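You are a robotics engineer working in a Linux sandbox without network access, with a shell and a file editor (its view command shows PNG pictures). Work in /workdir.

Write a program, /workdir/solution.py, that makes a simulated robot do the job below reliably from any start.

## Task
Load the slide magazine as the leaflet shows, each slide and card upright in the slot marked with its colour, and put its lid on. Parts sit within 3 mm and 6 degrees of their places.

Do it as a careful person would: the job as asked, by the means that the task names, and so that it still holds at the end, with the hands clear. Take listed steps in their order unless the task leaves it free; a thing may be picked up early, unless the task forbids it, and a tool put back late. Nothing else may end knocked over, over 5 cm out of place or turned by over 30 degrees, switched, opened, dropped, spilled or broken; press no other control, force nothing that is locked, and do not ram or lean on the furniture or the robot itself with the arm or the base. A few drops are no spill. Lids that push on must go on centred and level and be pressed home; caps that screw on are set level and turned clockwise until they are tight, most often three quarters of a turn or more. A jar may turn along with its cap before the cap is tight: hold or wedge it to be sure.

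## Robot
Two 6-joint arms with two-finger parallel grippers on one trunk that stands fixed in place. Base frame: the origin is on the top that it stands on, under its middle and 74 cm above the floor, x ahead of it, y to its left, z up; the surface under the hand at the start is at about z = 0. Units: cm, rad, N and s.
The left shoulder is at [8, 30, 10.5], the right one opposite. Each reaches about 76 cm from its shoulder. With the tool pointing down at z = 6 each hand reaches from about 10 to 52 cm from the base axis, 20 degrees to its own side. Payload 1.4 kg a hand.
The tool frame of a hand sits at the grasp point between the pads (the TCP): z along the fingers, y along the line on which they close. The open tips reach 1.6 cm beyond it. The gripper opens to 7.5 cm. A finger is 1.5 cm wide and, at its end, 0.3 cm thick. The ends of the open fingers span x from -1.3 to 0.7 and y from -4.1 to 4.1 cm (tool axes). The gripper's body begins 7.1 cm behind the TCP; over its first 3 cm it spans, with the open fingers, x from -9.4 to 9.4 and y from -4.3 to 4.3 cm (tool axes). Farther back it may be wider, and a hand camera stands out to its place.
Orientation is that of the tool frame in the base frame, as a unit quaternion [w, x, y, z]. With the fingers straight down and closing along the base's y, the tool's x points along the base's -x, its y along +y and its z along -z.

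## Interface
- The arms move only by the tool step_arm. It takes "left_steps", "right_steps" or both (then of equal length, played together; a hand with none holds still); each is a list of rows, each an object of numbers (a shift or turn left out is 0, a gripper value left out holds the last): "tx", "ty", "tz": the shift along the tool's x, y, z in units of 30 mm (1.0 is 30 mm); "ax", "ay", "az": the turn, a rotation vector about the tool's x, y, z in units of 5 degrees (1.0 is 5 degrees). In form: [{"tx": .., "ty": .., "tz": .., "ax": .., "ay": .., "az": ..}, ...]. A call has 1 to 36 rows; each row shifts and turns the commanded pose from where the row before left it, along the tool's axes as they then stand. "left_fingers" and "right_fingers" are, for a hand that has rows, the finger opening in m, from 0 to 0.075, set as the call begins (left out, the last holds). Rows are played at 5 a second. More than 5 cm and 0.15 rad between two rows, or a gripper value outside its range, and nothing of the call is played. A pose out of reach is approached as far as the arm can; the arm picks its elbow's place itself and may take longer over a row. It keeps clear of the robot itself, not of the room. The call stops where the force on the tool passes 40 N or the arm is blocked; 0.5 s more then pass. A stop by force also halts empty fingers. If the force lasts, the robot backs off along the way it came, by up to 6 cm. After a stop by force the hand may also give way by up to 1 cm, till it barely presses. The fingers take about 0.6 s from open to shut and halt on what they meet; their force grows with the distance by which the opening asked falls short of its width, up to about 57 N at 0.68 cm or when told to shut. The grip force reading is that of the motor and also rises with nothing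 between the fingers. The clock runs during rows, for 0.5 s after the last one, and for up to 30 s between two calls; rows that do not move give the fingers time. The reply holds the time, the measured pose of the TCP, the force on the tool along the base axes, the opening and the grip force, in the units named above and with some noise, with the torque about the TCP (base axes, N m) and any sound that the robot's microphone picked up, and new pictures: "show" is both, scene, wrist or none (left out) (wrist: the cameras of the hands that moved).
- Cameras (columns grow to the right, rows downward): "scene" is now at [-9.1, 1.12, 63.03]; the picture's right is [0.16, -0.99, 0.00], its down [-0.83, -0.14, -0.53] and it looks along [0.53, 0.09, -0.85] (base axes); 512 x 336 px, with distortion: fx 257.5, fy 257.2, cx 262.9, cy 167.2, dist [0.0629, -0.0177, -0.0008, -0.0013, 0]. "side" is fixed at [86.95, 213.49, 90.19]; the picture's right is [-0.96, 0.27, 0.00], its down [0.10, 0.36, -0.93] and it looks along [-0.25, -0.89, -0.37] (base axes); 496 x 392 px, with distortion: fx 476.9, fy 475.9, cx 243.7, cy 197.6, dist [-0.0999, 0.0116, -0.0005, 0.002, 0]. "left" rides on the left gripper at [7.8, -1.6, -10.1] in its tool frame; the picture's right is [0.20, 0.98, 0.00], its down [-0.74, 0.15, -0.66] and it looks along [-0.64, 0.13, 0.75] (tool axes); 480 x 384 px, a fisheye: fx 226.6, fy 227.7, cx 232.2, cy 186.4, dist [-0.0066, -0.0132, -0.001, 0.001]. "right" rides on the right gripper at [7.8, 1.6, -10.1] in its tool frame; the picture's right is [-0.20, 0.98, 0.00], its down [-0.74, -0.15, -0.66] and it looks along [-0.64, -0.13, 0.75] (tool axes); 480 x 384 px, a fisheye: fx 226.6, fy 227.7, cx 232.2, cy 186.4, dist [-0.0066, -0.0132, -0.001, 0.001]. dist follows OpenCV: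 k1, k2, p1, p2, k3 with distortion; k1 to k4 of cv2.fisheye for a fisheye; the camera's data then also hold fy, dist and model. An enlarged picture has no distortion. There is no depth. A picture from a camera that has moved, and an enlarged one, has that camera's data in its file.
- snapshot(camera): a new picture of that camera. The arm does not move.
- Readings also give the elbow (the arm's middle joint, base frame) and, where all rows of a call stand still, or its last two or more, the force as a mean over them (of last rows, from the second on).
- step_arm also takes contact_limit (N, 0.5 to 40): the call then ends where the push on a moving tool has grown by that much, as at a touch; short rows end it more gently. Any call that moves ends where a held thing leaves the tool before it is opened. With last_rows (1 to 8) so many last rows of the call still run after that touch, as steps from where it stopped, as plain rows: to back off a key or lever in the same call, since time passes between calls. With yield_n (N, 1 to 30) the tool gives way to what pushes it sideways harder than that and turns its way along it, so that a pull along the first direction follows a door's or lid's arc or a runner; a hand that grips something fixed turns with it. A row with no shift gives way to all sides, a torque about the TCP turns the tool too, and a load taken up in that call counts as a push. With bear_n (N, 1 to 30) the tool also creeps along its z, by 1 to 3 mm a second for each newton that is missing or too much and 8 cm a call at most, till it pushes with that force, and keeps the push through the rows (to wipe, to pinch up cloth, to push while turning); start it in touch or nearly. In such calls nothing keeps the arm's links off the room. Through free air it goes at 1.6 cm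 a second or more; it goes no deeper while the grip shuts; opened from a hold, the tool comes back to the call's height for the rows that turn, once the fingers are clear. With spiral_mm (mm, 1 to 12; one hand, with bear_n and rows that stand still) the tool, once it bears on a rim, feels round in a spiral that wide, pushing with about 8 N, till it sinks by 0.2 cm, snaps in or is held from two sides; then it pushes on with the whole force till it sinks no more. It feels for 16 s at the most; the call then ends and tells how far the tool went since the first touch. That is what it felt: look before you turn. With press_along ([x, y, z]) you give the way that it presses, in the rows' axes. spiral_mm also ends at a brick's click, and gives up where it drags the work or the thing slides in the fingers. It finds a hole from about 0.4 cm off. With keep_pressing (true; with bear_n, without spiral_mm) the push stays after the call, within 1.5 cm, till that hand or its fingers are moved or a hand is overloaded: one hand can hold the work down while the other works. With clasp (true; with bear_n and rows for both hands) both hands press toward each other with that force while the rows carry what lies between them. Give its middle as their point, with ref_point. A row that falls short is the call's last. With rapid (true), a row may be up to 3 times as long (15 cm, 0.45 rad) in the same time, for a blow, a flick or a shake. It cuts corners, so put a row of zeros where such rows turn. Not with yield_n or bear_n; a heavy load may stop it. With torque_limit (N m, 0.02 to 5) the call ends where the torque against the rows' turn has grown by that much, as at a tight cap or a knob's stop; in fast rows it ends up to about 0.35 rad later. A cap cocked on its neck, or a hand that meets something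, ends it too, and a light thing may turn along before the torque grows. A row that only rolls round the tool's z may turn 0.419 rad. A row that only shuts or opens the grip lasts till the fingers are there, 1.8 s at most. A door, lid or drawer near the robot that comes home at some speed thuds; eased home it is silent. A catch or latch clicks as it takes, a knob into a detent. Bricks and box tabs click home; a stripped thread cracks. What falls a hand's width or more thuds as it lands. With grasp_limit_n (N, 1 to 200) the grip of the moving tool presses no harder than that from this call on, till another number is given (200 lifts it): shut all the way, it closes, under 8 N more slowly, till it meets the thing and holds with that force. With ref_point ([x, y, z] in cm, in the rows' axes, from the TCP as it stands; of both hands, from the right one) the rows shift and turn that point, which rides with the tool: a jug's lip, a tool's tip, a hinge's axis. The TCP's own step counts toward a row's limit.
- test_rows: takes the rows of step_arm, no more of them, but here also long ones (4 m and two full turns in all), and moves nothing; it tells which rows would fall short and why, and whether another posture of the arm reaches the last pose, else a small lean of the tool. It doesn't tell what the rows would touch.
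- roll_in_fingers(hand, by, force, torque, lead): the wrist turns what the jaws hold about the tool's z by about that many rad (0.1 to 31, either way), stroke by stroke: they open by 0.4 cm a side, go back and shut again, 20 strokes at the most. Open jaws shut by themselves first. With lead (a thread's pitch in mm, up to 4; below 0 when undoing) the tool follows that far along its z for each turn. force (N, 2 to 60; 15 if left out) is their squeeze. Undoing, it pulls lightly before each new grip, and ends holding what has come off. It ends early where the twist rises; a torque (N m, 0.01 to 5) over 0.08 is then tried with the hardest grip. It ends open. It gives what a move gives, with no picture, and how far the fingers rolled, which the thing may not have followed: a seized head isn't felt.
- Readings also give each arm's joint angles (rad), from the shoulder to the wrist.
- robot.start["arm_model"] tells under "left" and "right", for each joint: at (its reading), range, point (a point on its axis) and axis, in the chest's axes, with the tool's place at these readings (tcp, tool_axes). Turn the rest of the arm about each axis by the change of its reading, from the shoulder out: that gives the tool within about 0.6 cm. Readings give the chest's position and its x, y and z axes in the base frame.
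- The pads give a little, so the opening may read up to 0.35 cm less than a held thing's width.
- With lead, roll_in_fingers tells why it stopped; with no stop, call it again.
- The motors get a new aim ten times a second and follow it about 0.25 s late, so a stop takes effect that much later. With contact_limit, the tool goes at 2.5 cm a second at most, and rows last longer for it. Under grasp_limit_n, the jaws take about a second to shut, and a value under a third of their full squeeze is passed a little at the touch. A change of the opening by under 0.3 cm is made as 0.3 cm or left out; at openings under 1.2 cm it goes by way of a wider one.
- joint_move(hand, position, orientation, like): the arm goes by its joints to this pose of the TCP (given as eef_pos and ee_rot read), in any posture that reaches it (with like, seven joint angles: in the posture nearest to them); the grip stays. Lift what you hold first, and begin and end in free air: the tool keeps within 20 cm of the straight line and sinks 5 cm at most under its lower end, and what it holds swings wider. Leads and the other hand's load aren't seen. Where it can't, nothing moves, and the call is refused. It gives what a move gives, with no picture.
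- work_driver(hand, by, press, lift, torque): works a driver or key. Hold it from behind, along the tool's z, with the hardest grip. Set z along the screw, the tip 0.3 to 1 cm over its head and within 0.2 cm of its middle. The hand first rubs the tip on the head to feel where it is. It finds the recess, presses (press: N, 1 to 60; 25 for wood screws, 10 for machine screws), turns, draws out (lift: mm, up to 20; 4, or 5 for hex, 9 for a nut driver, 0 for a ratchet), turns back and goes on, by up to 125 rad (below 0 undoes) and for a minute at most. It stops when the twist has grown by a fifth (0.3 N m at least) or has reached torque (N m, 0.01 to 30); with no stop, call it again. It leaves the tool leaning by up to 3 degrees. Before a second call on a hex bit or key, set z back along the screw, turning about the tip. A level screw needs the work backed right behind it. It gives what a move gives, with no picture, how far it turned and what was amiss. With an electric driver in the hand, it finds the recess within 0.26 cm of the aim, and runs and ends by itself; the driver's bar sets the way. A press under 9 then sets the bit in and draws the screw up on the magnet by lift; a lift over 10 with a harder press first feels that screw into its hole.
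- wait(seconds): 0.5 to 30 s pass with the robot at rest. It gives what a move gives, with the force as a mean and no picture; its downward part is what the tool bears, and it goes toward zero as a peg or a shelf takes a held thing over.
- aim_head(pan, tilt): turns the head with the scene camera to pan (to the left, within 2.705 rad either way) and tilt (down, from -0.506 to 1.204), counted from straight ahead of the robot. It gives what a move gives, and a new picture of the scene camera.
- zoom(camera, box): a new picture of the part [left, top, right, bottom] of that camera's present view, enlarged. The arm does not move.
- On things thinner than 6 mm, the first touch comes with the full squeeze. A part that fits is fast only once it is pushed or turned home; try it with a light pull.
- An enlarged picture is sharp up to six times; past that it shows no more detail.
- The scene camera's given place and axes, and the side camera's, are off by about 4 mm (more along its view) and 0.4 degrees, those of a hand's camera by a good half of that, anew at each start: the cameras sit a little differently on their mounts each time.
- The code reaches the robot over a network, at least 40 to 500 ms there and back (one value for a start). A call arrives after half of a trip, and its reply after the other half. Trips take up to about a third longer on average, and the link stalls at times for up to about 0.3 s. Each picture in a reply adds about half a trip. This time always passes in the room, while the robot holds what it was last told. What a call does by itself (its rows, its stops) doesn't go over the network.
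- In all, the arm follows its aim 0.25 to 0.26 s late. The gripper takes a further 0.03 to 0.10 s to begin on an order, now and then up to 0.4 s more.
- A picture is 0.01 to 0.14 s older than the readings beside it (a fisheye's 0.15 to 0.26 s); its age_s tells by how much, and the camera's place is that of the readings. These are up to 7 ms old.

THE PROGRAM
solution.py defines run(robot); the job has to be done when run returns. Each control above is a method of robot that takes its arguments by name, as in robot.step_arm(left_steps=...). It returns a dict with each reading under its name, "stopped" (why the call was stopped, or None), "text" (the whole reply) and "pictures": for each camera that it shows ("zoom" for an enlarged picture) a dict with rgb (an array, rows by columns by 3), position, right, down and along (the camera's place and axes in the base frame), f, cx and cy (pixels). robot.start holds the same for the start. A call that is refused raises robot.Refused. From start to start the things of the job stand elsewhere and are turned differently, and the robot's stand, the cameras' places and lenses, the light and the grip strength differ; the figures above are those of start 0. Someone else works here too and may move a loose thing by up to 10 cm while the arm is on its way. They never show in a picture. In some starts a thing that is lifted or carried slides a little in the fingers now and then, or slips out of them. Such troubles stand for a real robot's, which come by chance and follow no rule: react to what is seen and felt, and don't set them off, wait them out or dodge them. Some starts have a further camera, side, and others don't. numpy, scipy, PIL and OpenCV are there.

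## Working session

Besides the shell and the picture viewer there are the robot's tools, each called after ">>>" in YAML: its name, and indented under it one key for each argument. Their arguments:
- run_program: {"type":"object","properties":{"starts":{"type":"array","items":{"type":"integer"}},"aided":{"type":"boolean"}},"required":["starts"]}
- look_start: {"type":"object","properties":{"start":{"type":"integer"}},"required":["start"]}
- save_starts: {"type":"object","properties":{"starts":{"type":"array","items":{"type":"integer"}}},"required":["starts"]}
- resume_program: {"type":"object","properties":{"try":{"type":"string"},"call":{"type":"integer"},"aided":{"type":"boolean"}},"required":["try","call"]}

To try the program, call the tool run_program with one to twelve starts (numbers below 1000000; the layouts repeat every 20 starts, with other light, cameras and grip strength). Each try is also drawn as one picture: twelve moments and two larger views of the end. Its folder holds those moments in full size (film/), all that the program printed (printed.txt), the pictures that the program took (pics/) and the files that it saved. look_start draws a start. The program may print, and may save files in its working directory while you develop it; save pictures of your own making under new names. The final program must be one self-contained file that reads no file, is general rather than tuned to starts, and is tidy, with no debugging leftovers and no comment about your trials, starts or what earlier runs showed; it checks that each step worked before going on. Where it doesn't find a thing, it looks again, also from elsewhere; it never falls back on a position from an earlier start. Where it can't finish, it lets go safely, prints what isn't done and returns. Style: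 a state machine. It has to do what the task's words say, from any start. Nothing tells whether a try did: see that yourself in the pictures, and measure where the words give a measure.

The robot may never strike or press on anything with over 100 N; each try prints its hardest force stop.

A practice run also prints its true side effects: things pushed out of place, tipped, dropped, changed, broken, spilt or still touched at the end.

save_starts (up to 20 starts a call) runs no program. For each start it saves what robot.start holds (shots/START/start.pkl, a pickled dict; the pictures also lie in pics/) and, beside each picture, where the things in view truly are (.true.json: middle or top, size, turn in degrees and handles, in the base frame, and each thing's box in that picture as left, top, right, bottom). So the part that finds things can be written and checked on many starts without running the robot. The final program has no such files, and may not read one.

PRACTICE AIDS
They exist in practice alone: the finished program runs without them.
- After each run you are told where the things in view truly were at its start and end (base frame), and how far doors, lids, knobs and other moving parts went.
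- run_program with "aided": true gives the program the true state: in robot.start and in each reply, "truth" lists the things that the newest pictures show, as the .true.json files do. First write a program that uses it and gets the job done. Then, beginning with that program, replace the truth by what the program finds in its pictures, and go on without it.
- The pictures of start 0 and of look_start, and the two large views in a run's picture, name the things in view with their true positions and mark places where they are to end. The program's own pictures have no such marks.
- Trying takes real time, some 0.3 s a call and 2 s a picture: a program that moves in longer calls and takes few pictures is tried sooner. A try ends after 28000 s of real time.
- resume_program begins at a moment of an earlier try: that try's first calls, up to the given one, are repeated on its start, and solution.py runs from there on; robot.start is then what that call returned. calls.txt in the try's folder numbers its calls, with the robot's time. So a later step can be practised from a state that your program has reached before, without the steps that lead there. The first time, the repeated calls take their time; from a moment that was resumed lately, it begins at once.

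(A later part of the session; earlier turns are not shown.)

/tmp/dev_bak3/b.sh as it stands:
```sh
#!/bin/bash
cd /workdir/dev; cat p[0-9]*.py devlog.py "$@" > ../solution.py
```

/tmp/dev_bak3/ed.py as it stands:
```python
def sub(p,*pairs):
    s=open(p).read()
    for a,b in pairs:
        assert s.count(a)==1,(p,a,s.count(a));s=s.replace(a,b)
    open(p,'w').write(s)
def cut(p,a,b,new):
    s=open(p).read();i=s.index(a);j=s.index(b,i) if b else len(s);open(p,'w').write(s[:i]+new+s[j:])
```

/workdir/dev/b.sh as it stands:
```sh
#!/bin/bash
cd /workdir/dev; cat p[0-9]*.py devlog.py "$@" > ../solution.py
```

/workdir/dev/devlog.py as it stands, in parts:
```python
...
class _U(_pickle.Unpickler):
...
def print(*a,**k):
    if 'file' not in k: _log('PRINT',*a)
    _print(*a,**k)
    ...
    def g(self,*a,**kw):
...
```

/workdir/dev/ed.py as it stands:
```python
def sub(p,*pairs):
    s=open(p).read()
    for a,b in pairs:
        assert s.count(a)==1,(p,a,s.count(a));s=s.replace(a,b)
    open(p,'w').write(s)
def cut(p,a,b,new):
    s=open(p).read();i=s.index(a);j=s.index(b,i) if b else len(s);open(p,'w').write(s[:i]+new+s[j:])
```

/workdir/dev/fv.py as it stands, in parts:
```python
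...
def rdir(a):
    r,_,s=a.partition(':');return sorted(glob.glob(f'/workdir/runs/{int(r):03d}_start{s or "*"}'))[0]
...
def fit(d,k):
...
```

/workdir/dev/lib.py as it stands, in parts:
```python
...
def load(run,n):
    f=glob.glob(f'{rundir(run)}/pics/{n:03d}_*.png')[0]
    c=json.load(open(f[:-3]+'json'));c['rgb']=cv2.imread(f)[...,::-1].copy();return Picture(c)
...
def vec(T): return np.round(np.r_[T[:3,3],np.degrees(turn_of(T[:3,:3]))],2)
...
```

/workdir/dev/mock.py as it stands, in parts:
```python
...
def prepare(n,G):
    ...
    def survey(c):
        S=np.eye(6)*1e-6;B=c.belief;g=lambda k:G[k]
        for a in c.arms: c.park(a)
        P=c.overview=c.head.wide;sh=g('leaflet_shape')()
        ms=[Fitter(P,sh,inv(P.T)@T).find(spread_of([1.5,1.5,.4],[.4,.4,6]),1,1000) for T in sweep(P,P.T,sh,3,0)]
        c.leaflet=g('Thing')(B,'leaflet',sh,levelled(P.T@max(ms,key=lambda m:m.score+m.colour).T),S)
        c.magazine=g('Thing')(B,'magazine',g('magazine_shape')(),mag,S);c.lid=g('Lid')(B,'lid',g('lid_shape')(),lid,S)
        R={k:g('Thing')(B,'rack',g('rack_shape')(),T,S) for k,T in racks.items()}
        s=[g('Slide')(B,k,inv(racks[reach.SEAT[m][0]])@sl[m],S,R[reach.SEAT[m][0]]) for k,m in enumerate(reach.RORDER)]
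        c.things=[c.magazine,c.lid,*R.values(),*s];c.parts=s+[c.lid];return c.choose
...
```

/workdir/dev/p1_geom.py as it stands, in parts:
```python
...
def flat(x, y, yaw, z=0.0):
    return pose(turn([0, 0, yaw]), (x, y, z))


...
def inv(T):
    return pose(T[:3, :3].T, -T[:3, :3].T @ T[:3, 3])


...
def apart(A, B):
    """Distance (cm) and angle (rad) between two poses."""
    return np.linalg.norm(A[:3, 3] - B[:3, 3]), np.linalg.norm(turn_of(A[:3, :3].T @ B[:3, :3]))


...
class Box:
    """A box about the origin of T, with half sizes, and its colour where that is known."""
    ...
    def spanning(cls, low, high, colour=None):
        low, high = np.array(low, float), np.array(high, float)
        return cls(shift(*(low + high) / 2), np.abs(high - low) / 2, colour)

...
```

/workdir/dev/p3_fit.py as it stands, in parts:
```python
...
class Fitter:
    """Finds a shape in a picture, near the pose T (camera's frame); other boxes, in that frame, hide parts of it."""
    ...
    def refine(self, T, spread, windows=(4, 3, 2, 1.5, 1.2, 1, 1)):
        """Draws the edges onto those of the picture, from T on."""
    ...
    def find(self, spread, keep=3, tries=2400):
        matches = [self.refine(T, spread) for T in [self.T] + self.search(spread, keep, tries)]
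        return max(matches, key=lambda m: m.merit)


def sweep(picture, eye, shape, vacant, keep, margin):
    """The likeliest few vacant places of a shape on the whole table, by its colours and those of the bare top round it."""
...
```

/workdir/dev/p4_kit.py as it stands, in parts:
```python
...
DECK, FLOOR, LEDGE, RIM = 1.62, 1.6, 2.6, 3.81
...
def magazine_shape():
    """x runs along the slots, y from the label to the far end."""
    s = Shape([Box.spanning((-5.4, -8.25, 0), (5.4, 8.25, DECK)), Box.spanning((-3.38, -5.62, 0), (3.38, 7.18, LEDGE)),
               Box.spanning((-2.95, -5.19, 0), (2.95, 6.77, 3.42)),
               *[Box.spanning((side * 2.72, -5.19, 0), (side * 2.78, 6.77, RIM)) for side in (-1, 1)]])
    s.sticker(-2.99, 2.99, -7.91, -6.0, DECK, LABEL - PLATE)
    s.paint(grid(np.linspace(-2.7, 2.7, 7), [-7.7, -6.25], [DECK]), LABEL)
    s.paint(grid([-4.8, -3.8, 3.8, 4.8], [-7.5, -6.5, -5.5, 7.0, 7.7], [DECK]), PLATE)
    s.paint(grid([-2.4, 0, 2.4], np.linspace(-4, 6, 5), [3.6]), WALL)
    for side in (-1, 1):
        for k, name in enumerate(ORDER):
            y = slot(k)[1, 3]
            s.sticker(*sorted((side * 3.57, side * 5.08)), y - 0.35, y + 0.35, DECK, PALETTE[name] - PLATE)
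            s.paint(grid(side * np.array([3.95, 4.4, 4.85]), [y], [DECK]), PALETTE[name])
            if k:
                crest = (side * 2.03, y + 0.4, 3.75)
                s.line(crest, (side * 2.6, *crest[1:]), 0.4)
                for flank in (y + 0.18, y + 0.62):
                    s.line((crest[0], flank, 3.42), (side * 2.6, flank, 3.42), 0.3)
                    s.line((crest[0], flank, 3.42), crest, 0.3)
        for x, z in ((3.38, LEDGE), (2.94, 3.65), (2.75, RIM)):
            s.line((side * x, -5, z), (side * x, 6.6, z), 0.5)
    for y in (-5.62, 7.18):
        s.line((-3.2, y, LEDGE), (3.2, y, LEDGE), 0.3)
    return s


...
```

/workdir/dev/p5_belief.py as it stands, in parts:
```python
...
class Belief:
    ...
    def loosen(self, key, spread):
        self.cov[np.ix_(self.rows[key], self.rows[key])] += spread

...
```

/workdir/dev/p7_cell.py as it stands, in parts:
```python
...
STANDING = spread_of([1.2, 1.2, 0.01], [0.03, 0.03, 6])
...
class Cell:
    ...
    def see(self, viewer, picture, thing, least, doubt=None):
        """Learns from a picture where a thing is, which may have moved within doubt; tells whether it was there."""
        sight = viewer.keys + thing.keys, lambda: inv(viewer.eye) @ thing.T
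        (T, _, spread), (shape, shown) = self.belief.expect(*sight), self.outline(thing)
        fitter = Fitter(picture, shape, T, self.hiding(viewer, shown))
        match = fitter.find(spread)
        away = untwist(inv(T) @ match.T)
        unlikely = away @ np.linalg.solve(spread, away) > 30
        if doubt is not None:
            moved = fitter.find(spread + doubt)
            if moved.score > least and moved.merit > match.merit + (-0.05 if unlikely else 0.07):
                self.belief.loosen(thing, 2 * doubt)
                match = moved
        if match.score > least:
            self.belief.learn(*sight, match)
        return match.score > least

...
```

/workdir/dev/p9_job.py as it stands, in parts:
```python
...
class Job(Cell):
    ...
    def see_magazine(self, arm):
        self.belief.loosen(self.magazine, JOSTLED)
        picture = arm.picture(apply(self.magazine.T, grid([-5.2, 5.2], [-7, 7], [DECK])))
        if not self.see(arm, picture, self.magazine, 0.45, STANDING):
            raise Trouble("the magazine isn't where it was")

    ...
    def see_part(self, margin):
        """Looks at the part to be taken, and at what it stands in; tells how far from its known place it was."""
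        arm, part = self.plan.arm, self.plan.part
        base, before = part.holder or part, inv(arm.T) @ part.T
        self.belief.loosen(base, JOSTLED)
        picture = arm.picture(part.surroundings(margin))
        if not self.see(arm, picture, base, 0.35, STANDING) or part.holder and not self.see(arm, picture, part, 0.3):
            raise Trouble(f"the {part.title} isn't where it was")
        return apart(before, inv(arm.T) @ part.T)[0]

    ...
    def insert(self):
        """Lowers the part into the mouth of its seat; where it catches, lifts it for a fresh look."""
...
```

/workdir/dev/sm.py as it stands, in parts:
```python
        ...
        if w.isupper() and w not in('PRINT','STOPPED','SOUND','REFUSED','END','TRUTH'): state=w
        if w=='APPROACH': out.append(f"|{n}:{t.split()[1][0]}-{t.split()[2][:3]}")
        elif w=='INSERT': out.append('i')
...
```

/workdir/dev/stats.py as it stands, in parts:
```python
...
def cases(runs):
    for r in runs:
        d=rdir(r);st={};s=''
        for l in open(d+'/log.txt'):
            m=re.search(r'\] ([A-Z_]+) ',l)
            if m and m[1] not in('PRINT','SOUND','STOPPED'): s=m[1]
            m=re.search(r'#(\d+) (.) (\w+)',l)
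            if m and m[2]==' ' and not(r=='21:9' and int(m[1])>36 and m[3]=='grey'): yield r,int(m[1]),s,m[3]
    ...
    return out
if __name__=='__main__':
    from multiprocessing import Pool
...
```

View /workdir/v/a.png

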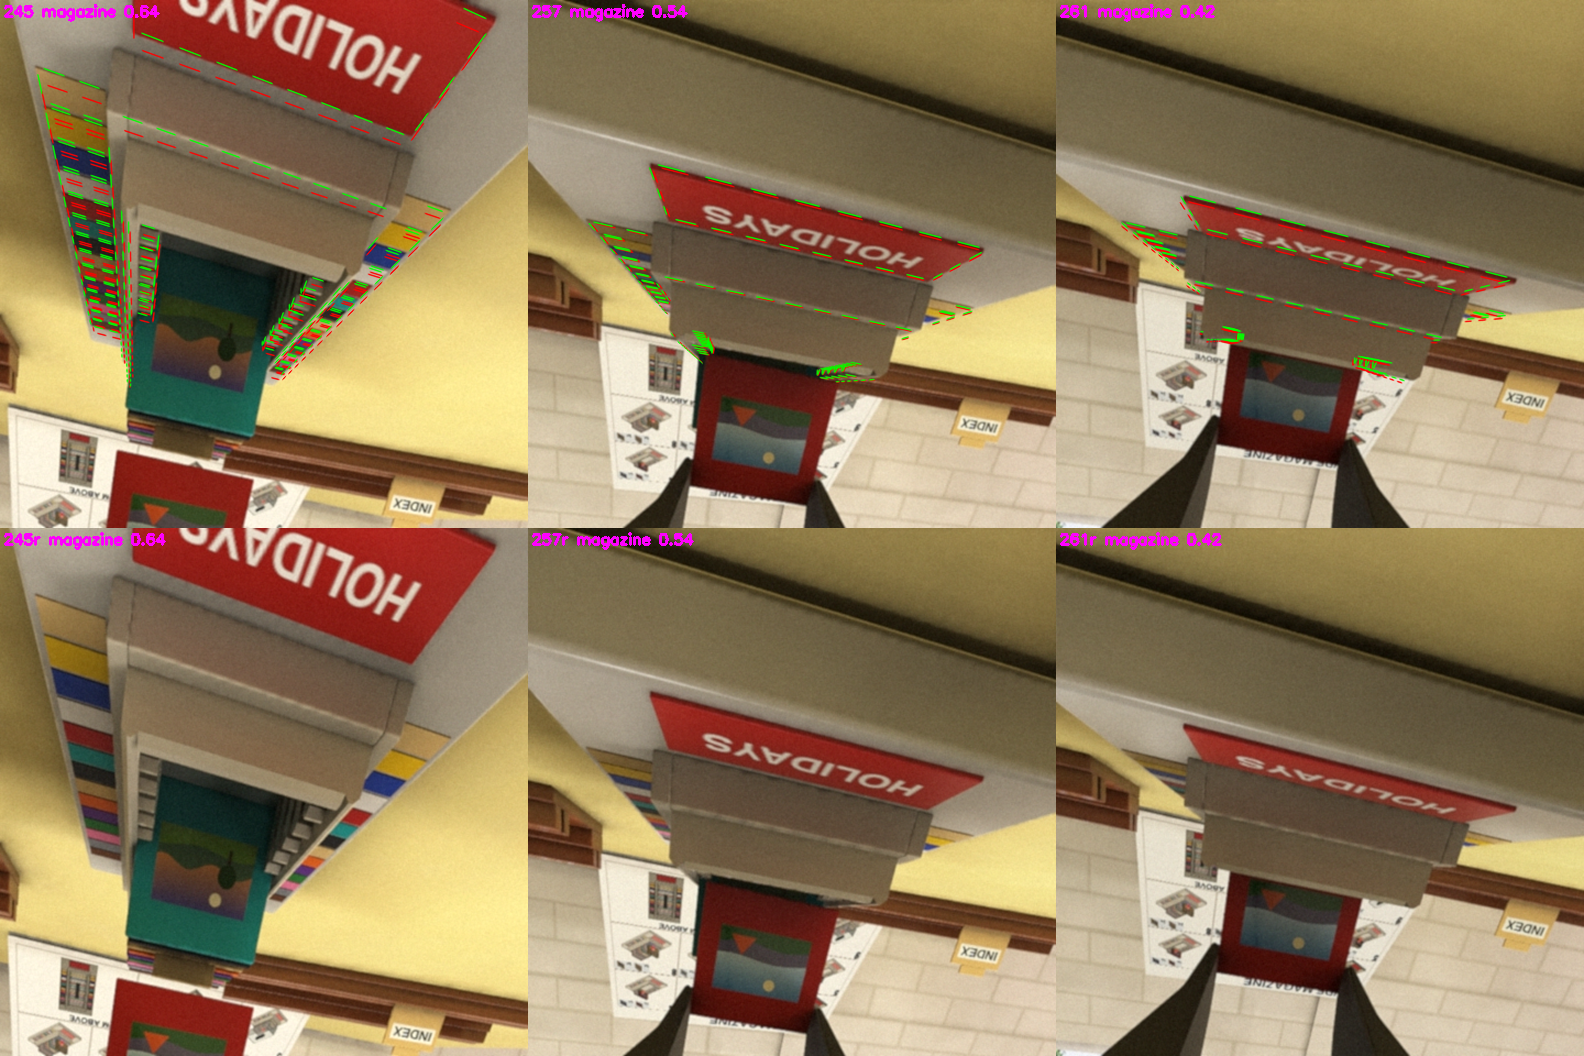

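```bash
cd /workdir/dev; cat > /tmp/t4.py <<'E'
import sys;sys.path.insert(0,'/workdir/dev')
from stats import *
import fv
cs=[c for c in cases('22:0 22:5 22:9 23:310 23:207 23:715'.split()) if c[3]=='magazine']
out=[]
for r,k,st,name in cs:
    z=dict(np.load(f'{rdir(r)}/fits/{k:04d}.npz'))
    if z['score']<.72 or k%40==0:
        z=fit(rdir(r),k);m=z['F'].refine(z['fit'],z['S']);out.append((r,k,round(float(z['score']),2),round(m.score,2),np.abs(vec(inv(z['fit'])@m.T))[:3].max()))
for o in out: print(*o)
E
python3 - <<'E'
from ed import *
sub('p4_kit.py',
('''               *[Box.spanning((side * 2.72, -5.19, 0), (side * 2.78, 6.77, RIM)) for side in (-1, 1)]])''',
'''               *[Box.spanning((x - 0.03, -5.0, 0), (x + 0.03, 6.6, RIM)) for x in (-2.75, 2.75)],
               *[Box.spanning((-2.75, y - 0.03, 0), (2.75, y + 0.03, RIM)) for y in (-5.0, 6.6)]])'''))
E
python3 /tmp/t4.py | awk '{printf "%s | ", $0} END {print ""}'
```

```text
22:0 426 0.67 0.67 0.0 | 22:0 430 0.63 0.63 0.0 | 22:0 432 0.61 0.61 0.0 | 22:9 119 0.7 0.69 0.0 | 22:9 142 0.7 0.7 0.0 | 22:9 146 0.68 0.68 0.01 | 22:9 148 0.64 0.63 0.0 | 23:310 245 0.64 0.64 0.0 | 23:310 249 0.56 0.57 0.0 | 23:310 253 0.54 0.56 0.0 | 23:310 257 0.54 0.55 0.0 | 23:310 261 0.42 0.51 0.0 | 23:310 273 0.62 0.62 0.0 | 23:310 277 0.53 0.55 0.01 | 23:310 281 0.43 0.51 0.02 | 23:310 293 0.6 0.6 0.0 | 23:310 297 0.53 0.56 0.0 | 23:310 301 0.45 0.53 0.08 | 23:310 303 0.59 0.6 0.0 | 23:207 417 0.71 0.71 0.0 | 23:207 421 0.63 0.63 0.0 | 23:207 425 0.62 0.62 0.0 | 23:207 429 0.64 0.63 0.0 | 23:207 433 0.63 0.63 0.0 | 23:207 435 0.56 0.56 0.0 | 23:715 360 0.87 0.87 0.0 | 23:715 410 0.68 0.68 0.0 | 23:715 412 0.67 0.66 0.0 | 
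```

```bash
cd /workdir/dev; cat > neg.py <<'E'
"""what the looks give when a thing has been moved"""
from stats import *
def one(c):
    r,k,st,name=c;z=fit(rdir(r),k);F=z['F'];g=np.random.default_rng(k);a=g.uniform(0,7);d=g.uniform(1,10)
    G=Fitter(F.picture,F.shape,z['fit']@flat(d*np.cos(a),d*np.sin(a),g.normal()*.15),[b for b in F.hiding if name!='magazine' or abs(b.half[1]-.15)>.05 or 1])
    n=G.find(z['S']);w=G.find(z['S']+STANDING);e=lambda m:apart(m.T,z['fit'])[0]
    return name,st,r,k,d,n.score,n.colour,n.merit,e(n),w.score,w.colour,w.merit,e(w)
if __name__=='__main__':
    from multiprocessing import Pool
    cs=[c for c in cases(sys.argv[1:]) if c[3]=='lid' and c[2] in('APPROACH','GRASP') or c[3]=='rack' and c[2]=='APPROACH' or c[3]=='magazine' and c[2]=='CARRY']
    with Pool(2) as p: R=p.map(one,cs,8)
    pickle.dump(R,open('/tmp/neg.pkl','wb'))
    for name in('magazine','rack','lid'):
        v=np.array([r[4:] for r in R if r[0]==name]);bad=v[v[:,8]>.5];good=v[v[:,8]<=.5]
        print(name,len(v),'found',len(good),'d',np.percentile(good[:,0],[50,90,100]).round(1),'missed d',np.percentile(bad[:,0],[0,10,50]).round(1))
        print('  false wide',sorted(np.round(bad[:,[5,6,8]],2).tolist())[::-1][:14])
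        print('  false narrow',sorted(np.round(v[v[:,4]>.5][:,[1,2,4]],2).tolist())[::-1][:8])
E
time python3 neg.py 22:0 22:1 22:9 22:13 23:25 23:106 23:310 23:411 23:512 23:715
```

```text
magazine 152 found 73 d [4.2 6.3 7.9] missed d [5.5 6.3 8.3]
  false wide [[0.73, 0.98, 8.65], [0.69, 0.97, 8.65], [0.62, 0.6, 10.31], [0.59, 0.91, 8.66], [0.56, 0.31, 5.58], [0.55, 0.33, 5.6], [0.54, 0.9, 8.64], [0.54, 0.89, 8.64], [0.52, 0.9, 8.75], [0.51, 0.98, 8.79], [0.5, 0.96, 8.65], [0.5, 0.96, 8.63], [0.5, 0.95, 8.85], [0.5, 0.72, 0.54]]
  false narrow [[0.49, 0.6, 10.22], [0.38, 0.59, 0.66], [0.37, 0.69, 0.61], [0.37, 0.58, 1.03], [0.33, 0.93, 8.99], [0.32, 0.0, 7.92], [0.28, 0.28, 5.82], [0.28, 0.11, 7.26]]
rack 149 found 95 d [5.2 7.2 8.3] missed d [1.6 5.6 7.5]
  false wide [[0.47, 0.65, 2.35], [0.46, 0.72, 1.25], [0.46, 0.7, 1.48], [0.44, 0.59, 2.61], [0.42, 0.92, 0.53], [0.42, 0.63, 2.5], [0.41, 0.55, 1.59], [0.38, 0.67, 4.0], [0.38, 0.54, 1.81], [0.37, 0.71, 1.34], [0.37, 0.46, 4.36], [0.37, 0.31, 5.51], [0.36, 0.62, 4.72], [0.35, 0.67, 2.17]]
  false narrow [[0.5, 0.66, 0.75], [0.4, 0.58, 1.81], [0.37, 0.61, 1.29], [0.35, 0.68, 1.43], [0.34, 0.66, 1.16], [0.34, 0.36, 2.39], [0.34, 0.26, 4.83], [0.33, 0.4, 3.02]]
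lid 41 found 27 d [4.6 6.1 7.1] missed d [1.7 5.4 8. ]
  false wide [[0.8, 0.0, 8.33], [0.74, 0.91, 1.93], [0.63, 0.0, 6.38], [0.42, 0.8, 2.4], [0.39, 0.44, 1.8], [0.32, 0.56, 11.81], [0.3, -0.0, 9.71], [0.27, 0.82, 3.89], [0.26, 0.85, 9.24], [0.26, 0.49, 5.32], [0.25, 0.1, 8.86], [0.23, 0.88, 1.6], [0.22, 0.71, 13.93], [0.17, 0.73, 14.08]]
  false narrow [[0.6, -0.0, 5.98], [0.6, 0.0, 5.41], [0.39, 0.44, 1.79], [0.39, 0.0, 4.58], [0.38, -0.14, 5.96], [0.27, 0.45, 1.17], [0.27, 0.04, 8.82], [0.25, 0.76, 9.47]]
real	3m35.143s
user	7m1.572s
sys	0m2.447s
```

```bash
cd /workdir/dev; python3 - <<'E'
from ed import *
sub('p7_cell.py',
('''            if moved.score > least and moved.merit > match.merit + (-0.05 if unlikely else 0.07):
                self.belief.loosen(thing, 2 * doubt)
''','''            if moved.score > max(least, match.score - 0.03) and moved.merit > match.merit + (-0.05 if unlikely else 0.07):
                if apart(T, moved.T)[0] > 4 * max(1, viewer.doubt):
                    return False
                self.belief.loosen(thing, 2 * doubt)
'''))
sub('p9_job.py',
('''        if not self.see(arm, picture, base, 0.35, STANDING) or part.holder and not self.see(arm, picture, part, 0.3):
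''','''        there = self.see(arm, picture, base, 0.35, STANDING)
        if part.holder:
            there = self.see(arm, picture, part, 0.45 if there else 0.6)
        if not there:
'''),
('self.magazine, 0.45, STANDING)','self.magazine, 0.42, STANDING)'))
E
grep -n "def see" -A18 p7_cell.py | head -24; grep -n "def see_part" -A14 p9_job.py; grep -c . /tmp/neg.pkl; grep -E "#(40[0-9]|41[0-7]) |PRINT|SEARCH|APPROACH" /workdir/runs/022_start0/log.txt | tail -26 | cut -c1-160
```

```text
34:    def see(self, viewer, picture, thing, least, doubt=None):
35-        """Learns from a picture where a thing is, which may have moved within doubt; tells whether it was there."""
36-        sight = viewer.keys + thing.keys, lambda: inv(viewer.eye) @ thing.T
37-        (T, _, spread), (shape, shown) = self.belief.expect(*sight), self.outline(thing)
38-        fitter = Fitter(picture, shape, T, self.hiding(viewer, shown))
39-        match = fitter.find(spread)
40-        away = untwist(inv(T) @ match.T)
41-        unlikely = away @ np.linalg.solve(spread, away) > 30
42-        if doubt is not None:
43-            moved = fitter.find(spread + doubt)
44-            if moved.score > max(least, match.score - 0.03) and moved.merit > match.merit + (-0.05 if unlikely else 0.07):
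45-                if apart(T, moved.T)[0] > 4 * max(1, viewer.doubt):
46-                    return False
47-                self.belief.loosen(thing, 2 * doubt)
48-                match = moved
49-        if match.score > least:
50-            self.belief.learn(*sight, match)
51-        return match.score > least
52-
--
151:    def seek(self, shape, avoid, margin=3.3, yaw=6):
152-        """Looks for a thing from one place after another: gives its pose, a close picture and that camera's pose."""
153-        for viewer in self.lookouts():
154-            picture, eye, leads = viewer.picture(), viewer.eye, []
41:    def see_part(self, margin):
42-        """Looks at the part to be taken, and at what it stands in; tells how far from its known place it was."""
43-        arm, part = self.plan.arm, self.plan.part
44-        base, before = part.holder or part, inv(arm.T) @ part.T
45-        self.belief.loosen(base, JOSTLED)
46-        picture = arm.picture(part.surroundings(margin))
47-        there = self.see(arm, picture, base, 0.35, STANDING)
48-        if part.holder:
49-            there = self.see(arm, picture, part, 0.45 if there else 0.6)
50-        if not there:
51-            raise Trouble(f"the {part.title} isn't where it was")
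52-        return apart(before, inv(arm.T) @ part.T)[0]
53-
54-    def find(self, kind, name, shape, **options):
55-        T, close, eye = self.seek(shape, self.things, **options)
447
[439 782s] PRINT Trouble: the fingers missed the lid
[442 791s] SEARCH left lid op=5.42
[446 791s]   #400   lid      s=0.77 c=0.97 n=133 d=[ 0.01 -0.01  0.03  0.13 -0.13 -0.48] sd=[0.08 0.09 0.07] x2=2
[446 791s]   #401 W lid      s=0.78 c=0.97 n=133 d=[ 0.02 -0.01  0.02  0.09 -0.14 -0.63] sd=[1.2  1.2  0.07] x2=1
[446 791s] APPROACH left lid op=5.42 grip=[ -0.85   0.     7.58   0.   145.    -0.  ] cost=1.80 q=[1.09 0.47 1.5  0.57 1.71 0.2 ]
[448 801s]   #402   lid      s=0.29 c=0.17 n=115 d=[-0.24 -0.01 -0.1   0.06  0.15 -0.25] sd=[0.13 0.14 0.08] x2=4
[448 801s]   #403 W lid      s=0.21 c=0.49 n=120 d=[-1.71  4.59 -0.01 -0.    0.01 -1.27] sd=[1.21 1.21 0.08] x2=17
[448 801s] PRINT Trouble: the lid isn't where it was
[449 807s] SEARCH left lid op=7.5
[450 807s]   #404   magazine s=0.83 c=0.96 n=131 d=[-0.    0.   -0.    0.    0.02  0.03] sd=[0.05 0.04 0.05] x2=0
[450 807s]   #405 W magazine s=0.83 c=0.96 n=131 d=[-0.    0.   -0.   -0.    0.02  0.04] sd=[1.2  1.2  0.05] x2=0
[451 807s]   #406   rack     s=0.76 c=0.55 n=211 d=[ 0.02  0.    0.02 -0.08  0.01  0.05] sd=[0.07 0.03 0.06] x2=0
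[451 807s]   #407 W rack     s=0.76 c=0.55 n=211 d=[ 0.03  0.    0.02 -0.08  0.01  0.05] sd=[1.2  1.2  0.06] x2=0
[452 807s]   #408   rack     s=0.67 c=0.63 n=177 d=[ 0.    0.   -0.01 -0.02 -0.09  0.02] sd=[0.04 0.04 0.06] x2=0
[452 807s]   #409 W rack     s=0.66 c=0.63 n=177 d=[ 0.01  0.   -0.01 -0.02 -0.08  0.04] sd=[1.2  1.2  0.06] x2=0
[453 807s]   #410   lid      s=0.05 c=-0.33 n=133 d=[-0.02  0.03 -0.   -0.01 -0.01 -0.02] sd=[0.09 0.09 0.06] x2=0
[453 807s]   #411 W lid      s=0.44 c=0.66 n=116 d=[-0.57 -6.48  0.01  0.01 -0.11 -0.78] sd=[1.2  1.2  0.06] x2=29
[453 807s] APPROACH left lid op=7.5 grip=[ -1.17   0.     7.44   0.   130.    -0.  ] cost=2.05 q=[1.27 0.37 1.8  0.15 1.88 0.27]
[455 818s]   #412   lid      s=0.38 c=0.29 n=102 d=[ 0.27  0.01  0.17 -0.15 -0.3   0.45] sd=[0.13 0.16 0.1 ] x2=6
[455 818s]   #413 W lid      s=0.74 c=0.93 n=101 d=[ 0.23 -1.88  0.24 -0.23 -0.36  0.67] sd=[1.21 1.21 0.1 ] x2=9
[455 818s] APPROACH left lid op=7.5 grip=[  0.     1.48   7.08  83.74  83.74 -58.63] cost=1.90 q=[ 0.91  0.88  1.07  1.03  0.35 -1.4 ]
[457 824s]   #414   lid      s=0.51 c=0.68 n=60 d=[ 0.07  0.23 -0.16  0.03  0.05 -0.12] sd=[0.15 0.17 0.09] x2=5
[457 824s]   #415 W lid      s=0.58 c=0.66 n=60 d=[-0.13  0.3  -0.17  0.    0.08 -2.28] sd=[1.21 1.21 0.09] x2=4
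[459 827s]   #416   lid      s=0.75 c=0.00 n=36 d=[ 0.01  0.    0.15  0.06 -0.17  0.29] sd=[0.11 0.11 0.07] x2=6
[459 827s]   #417 W lid      s=0.59 c=0.00 n=37 d=[ 0.45 -0.06 -0.   -0.01 -0.09  5.48] sd=[1.21 1.21 0.07] x2=1
[490 878s] PRINT The magazine is loaded and its lid is on.
```

```bash
cd /workdir/dev; cat > slips.py <<'E'
import sys,glob,re,numpy as np
for r in sys.argv[1:]:
  for d in sorted(glob.glob(f'/workdir/runs/{int(r):03d}_start*')):
    state='';out=[];rows=[];first=False
    for l in open(d+'/log.txt'):
        m=re.match(r'\[(\d+) (\d+)s\] (.*)',l)
        if not m: continue
        t=m[3];w=t.split()[0]
        if w.isupper() and w not in('PRINT',): state=w
        f=re.match(r'\s+#(\d+) (W| ) (\w+)\s+s=(\S+) c=(\S+) n=(\S+) d=\[(.*?)\].*x2=(\S+)',t)
        if not f or f[3] in('rack','magazine') or state not in('GRASP','CARRY','ALIGN','SET_DOWN'): continue
        s,c,dv=float(f[4]),float(f[5]),np.array([float(x) for x in f[7].split()])
        if f[2]=='W':
            v=dv if s+c>prev[0]+prev[1]+.07 and s>prev[0] else prev[2]
            if state!='GRASP' and (abs(v[[0,2]]).max()>.12 or abs(v[4])>2) or state=='GRASP' and (abs(v[[0,2]]).max()>.3 or abs(v[4])>3): out.append(f'#{f[1]} {state[:3]} {f[3][:4]} {v[[0,2,4]].round(1).tolist()}')
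        prev=(s,c,dv)
    print(d.split('/')[-1],'; '.join(out))
E
python3 slips.py 21 22 23; grep -l -i -E "slip|left the tool|leaves" /workdir/runs/*/printed.txt /workdir/runs/*/log.txt 2>/dev/null
```

```text
021_start13 #123 CAR purp [-0.0, -0.3, -0.6]; #178 CAR card [0.0, -0.2, -0.5]
021_start17 #167 GRA card [0.6, -0.1, 0.2]; #205 ALI blac [-0.0, -0.8, -0.0]; #221 ALI blac [-0.0, -1.0, -0.0]; #309 CAR whit [-0.0, -0.1, -0.0]; #313 ALI whit [-0.0, 0.2, -0.0]
021_start2 #346 GRA lid [0.1, -0.4, -0.3]
021_start4 
021_start9 #14 CAR brow [-0.1, -0.3, 2.9]; #38 CAR grey [-1.0, -0.1, -2.6]; #58 ALI grey [-0.3, 0.3, 1.2]; #66 ALI grey [-0.4, 0.3, 1.9]; #82 CAR grey [-0.2, -0.3, 0.7]; #86 ALI grey [-0.4, -0.2, 1.3]; #94 ALI grey [-0.4, -0.1, 1.5]; #102 ALI grey [-0.1, 0.2, 0.3]; #126 CAR grey [-0.1, 0.2, 0.3]; #146 ALI grey [-0.2, 0.3, 0.7]; #170 CAR grey [-0.1, 0.2, 0.5]; #190 ALI grey [0.1, -0.2, -0.4]; #198 ALI grey [0.1, -0.1, -0.3]; #214 CAR grey [-0.1, 0.3, 0.6]; #262 ALI grey [-0.1, 0.2, 0.3]; #286 ALI grey [-0.2, -0.8, 0.6]; #322 ALI grey [-0.2, 0.3, 0.7]; #346 CAR grey [-0.5, 1.0, 2.4]; #374 ALI grey [-0.2, 0.3, 0.7]; #390 CAR grey [-0.1, 0.1, 0.4]; #394 ALI grey [-0.6, -0.5, 2.5]; #402 ALI grey [-0.6, 0.1, 2.8]; #410 ALI grey [0.1, -0.8, -0.5]; #418 ALI grey [-0.3, -0.7, 1.3]; #434 CAR grey [-0.2, 0.4, 0.8]; #438 ALI grey [-0.3, -1.1, 1.2]; #446 ALI grey [-0.5, 0.2, 2.0]; #568 GRA card [0.4, -0.1, -0.2]
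022_start0 
022_start1 #158 CAR card [-0.2, -0.1, 0.7]
022_start13 #336 CAR card [-0.0, -0.6, 1.0]
022_start3 #348 CAR card [-0.2, 0.1, -1.6]
022_start5 #164 GRA card [0.6, 0.0, 1.0]
022_start9 #161 CAR oran [0.0, -0.1, 1.5]
023_start106 #403 GRA lid [-0.9, 0.2, 0.0]
023_start207 
023_start25 
023_start310 #62 CAR pink [-0.0, 0.2, 1.0]; #158 CAR card [-0.1, -0.8, -3.1]; #206 CAR teal [-0.0, -0.1, -1.0]
023_start411 
023_start512 #164 GRA card [-0.3, 0.2, -1.3]; #214 CAR teal [-0.1, -0.2, -1.1]; #286 CAR blue [-0.1, -0.2, -1.6]; #368 ALI lid [0.0, -0.4, 0.1]
023_start614 #42 ALI grey [0.0, 0.2, 0.5]
023_start715 #111 GRA purp [-0.4, 0.3, 1.0]; #167 GRA card [-0.7, 0.5, 1.6]; #261 ALI red [0.1, -0.2, -1.8]; #331 CAR blue [-0.1, -0.2, -0.0]
023_start816 #110 CAR purp [-0.0, -0.2, -1.4]
023_start918 #156 GRA card [0.5, 0.0, 1.1]; #364 GRA card [-0.5, 0.3, -0.9]
```

```bash
cd /workdir/dev; cat mock0.py | head -50; python3 - <<'E'
from ed import *
sub('mock.py',('for T in sweep(P,P.T,sh,3,0)','for T in sweep(P,P.T,sh,lambda x:np.ones(len(x)),3,0)'))
E
./b.sh; for s in 7 10 17; do python3 mock.py $s | tail -2; done
```

```text
import sys
from lib import *
class Mock:
    class Refused(Exception): pass
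    def __init__(s,n):
        s.start=start(n);s.C={h:Chain(s.start,h) for h in('left','right')};s.q={h:np.array(s.start[h+'_joint angles'])[JOINTS] for h in s.C};s.o={h:7.5 for h in s.C};s.t=truth(n)
    def rep(s):
        r=dict(stopped=None,truth=s.t)
        for h in s.C: r.update({h+'_joint angles':np.insert(s.q[h],2,0),h+'_eef_pos':s.C[h].forward(s.q[h])[:3,3],h+'_opening':s.o[h],h+'_gripper_force':0,h+'_ft_force':[0,0,0],h+'_wrist_torque':[0,0,0]})
        return r
    def joint_move(s,**k): return s.rep()
    wait=joint_move
    def step_arm(s,**k):
        for h,C in s.C.items():
            T=C.forward(s.q[h])
            for r in k.get(h+'_steps',[]):
                v=np.array(list(r.values()))*ROW_UNITS;assert np.linalg.norm(v[:3])<5 and np.linalg.norm(v[3:])<.15;T=T@twist(v)
            s.q[h],room=C.inverse(T);assert room>0
        return s.rep()
    def aim_head(s,**k): return s.snapshot('scene')
    def snapshot(s,camera): return dict(s.rep(),pictures={camera:s.start['pictures'][camera]})
    def zoom(s,camera,box):
        p=dict(s.start['pictures'][camera])
        if camera in s.C:
            T=s.C[camera].forward(s.q[camera])@s.C[camera].camera;p.update(position=T[:3,3],right=T[:3,0],down=T[:3,1],along=T[:3,2])
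        return dict(pictures=dict(zoom=p),truth=s.t)
if __name__=='__main__':
    exec(open('../solution.py').read());Belief.learn=lambda *a:None;run(Mock(int(sys.argv[1])))
The magazine is loaded and its lid is on.
The magazine is loaded and its lid is on.
The magazine is loaded and its lid is on.
```

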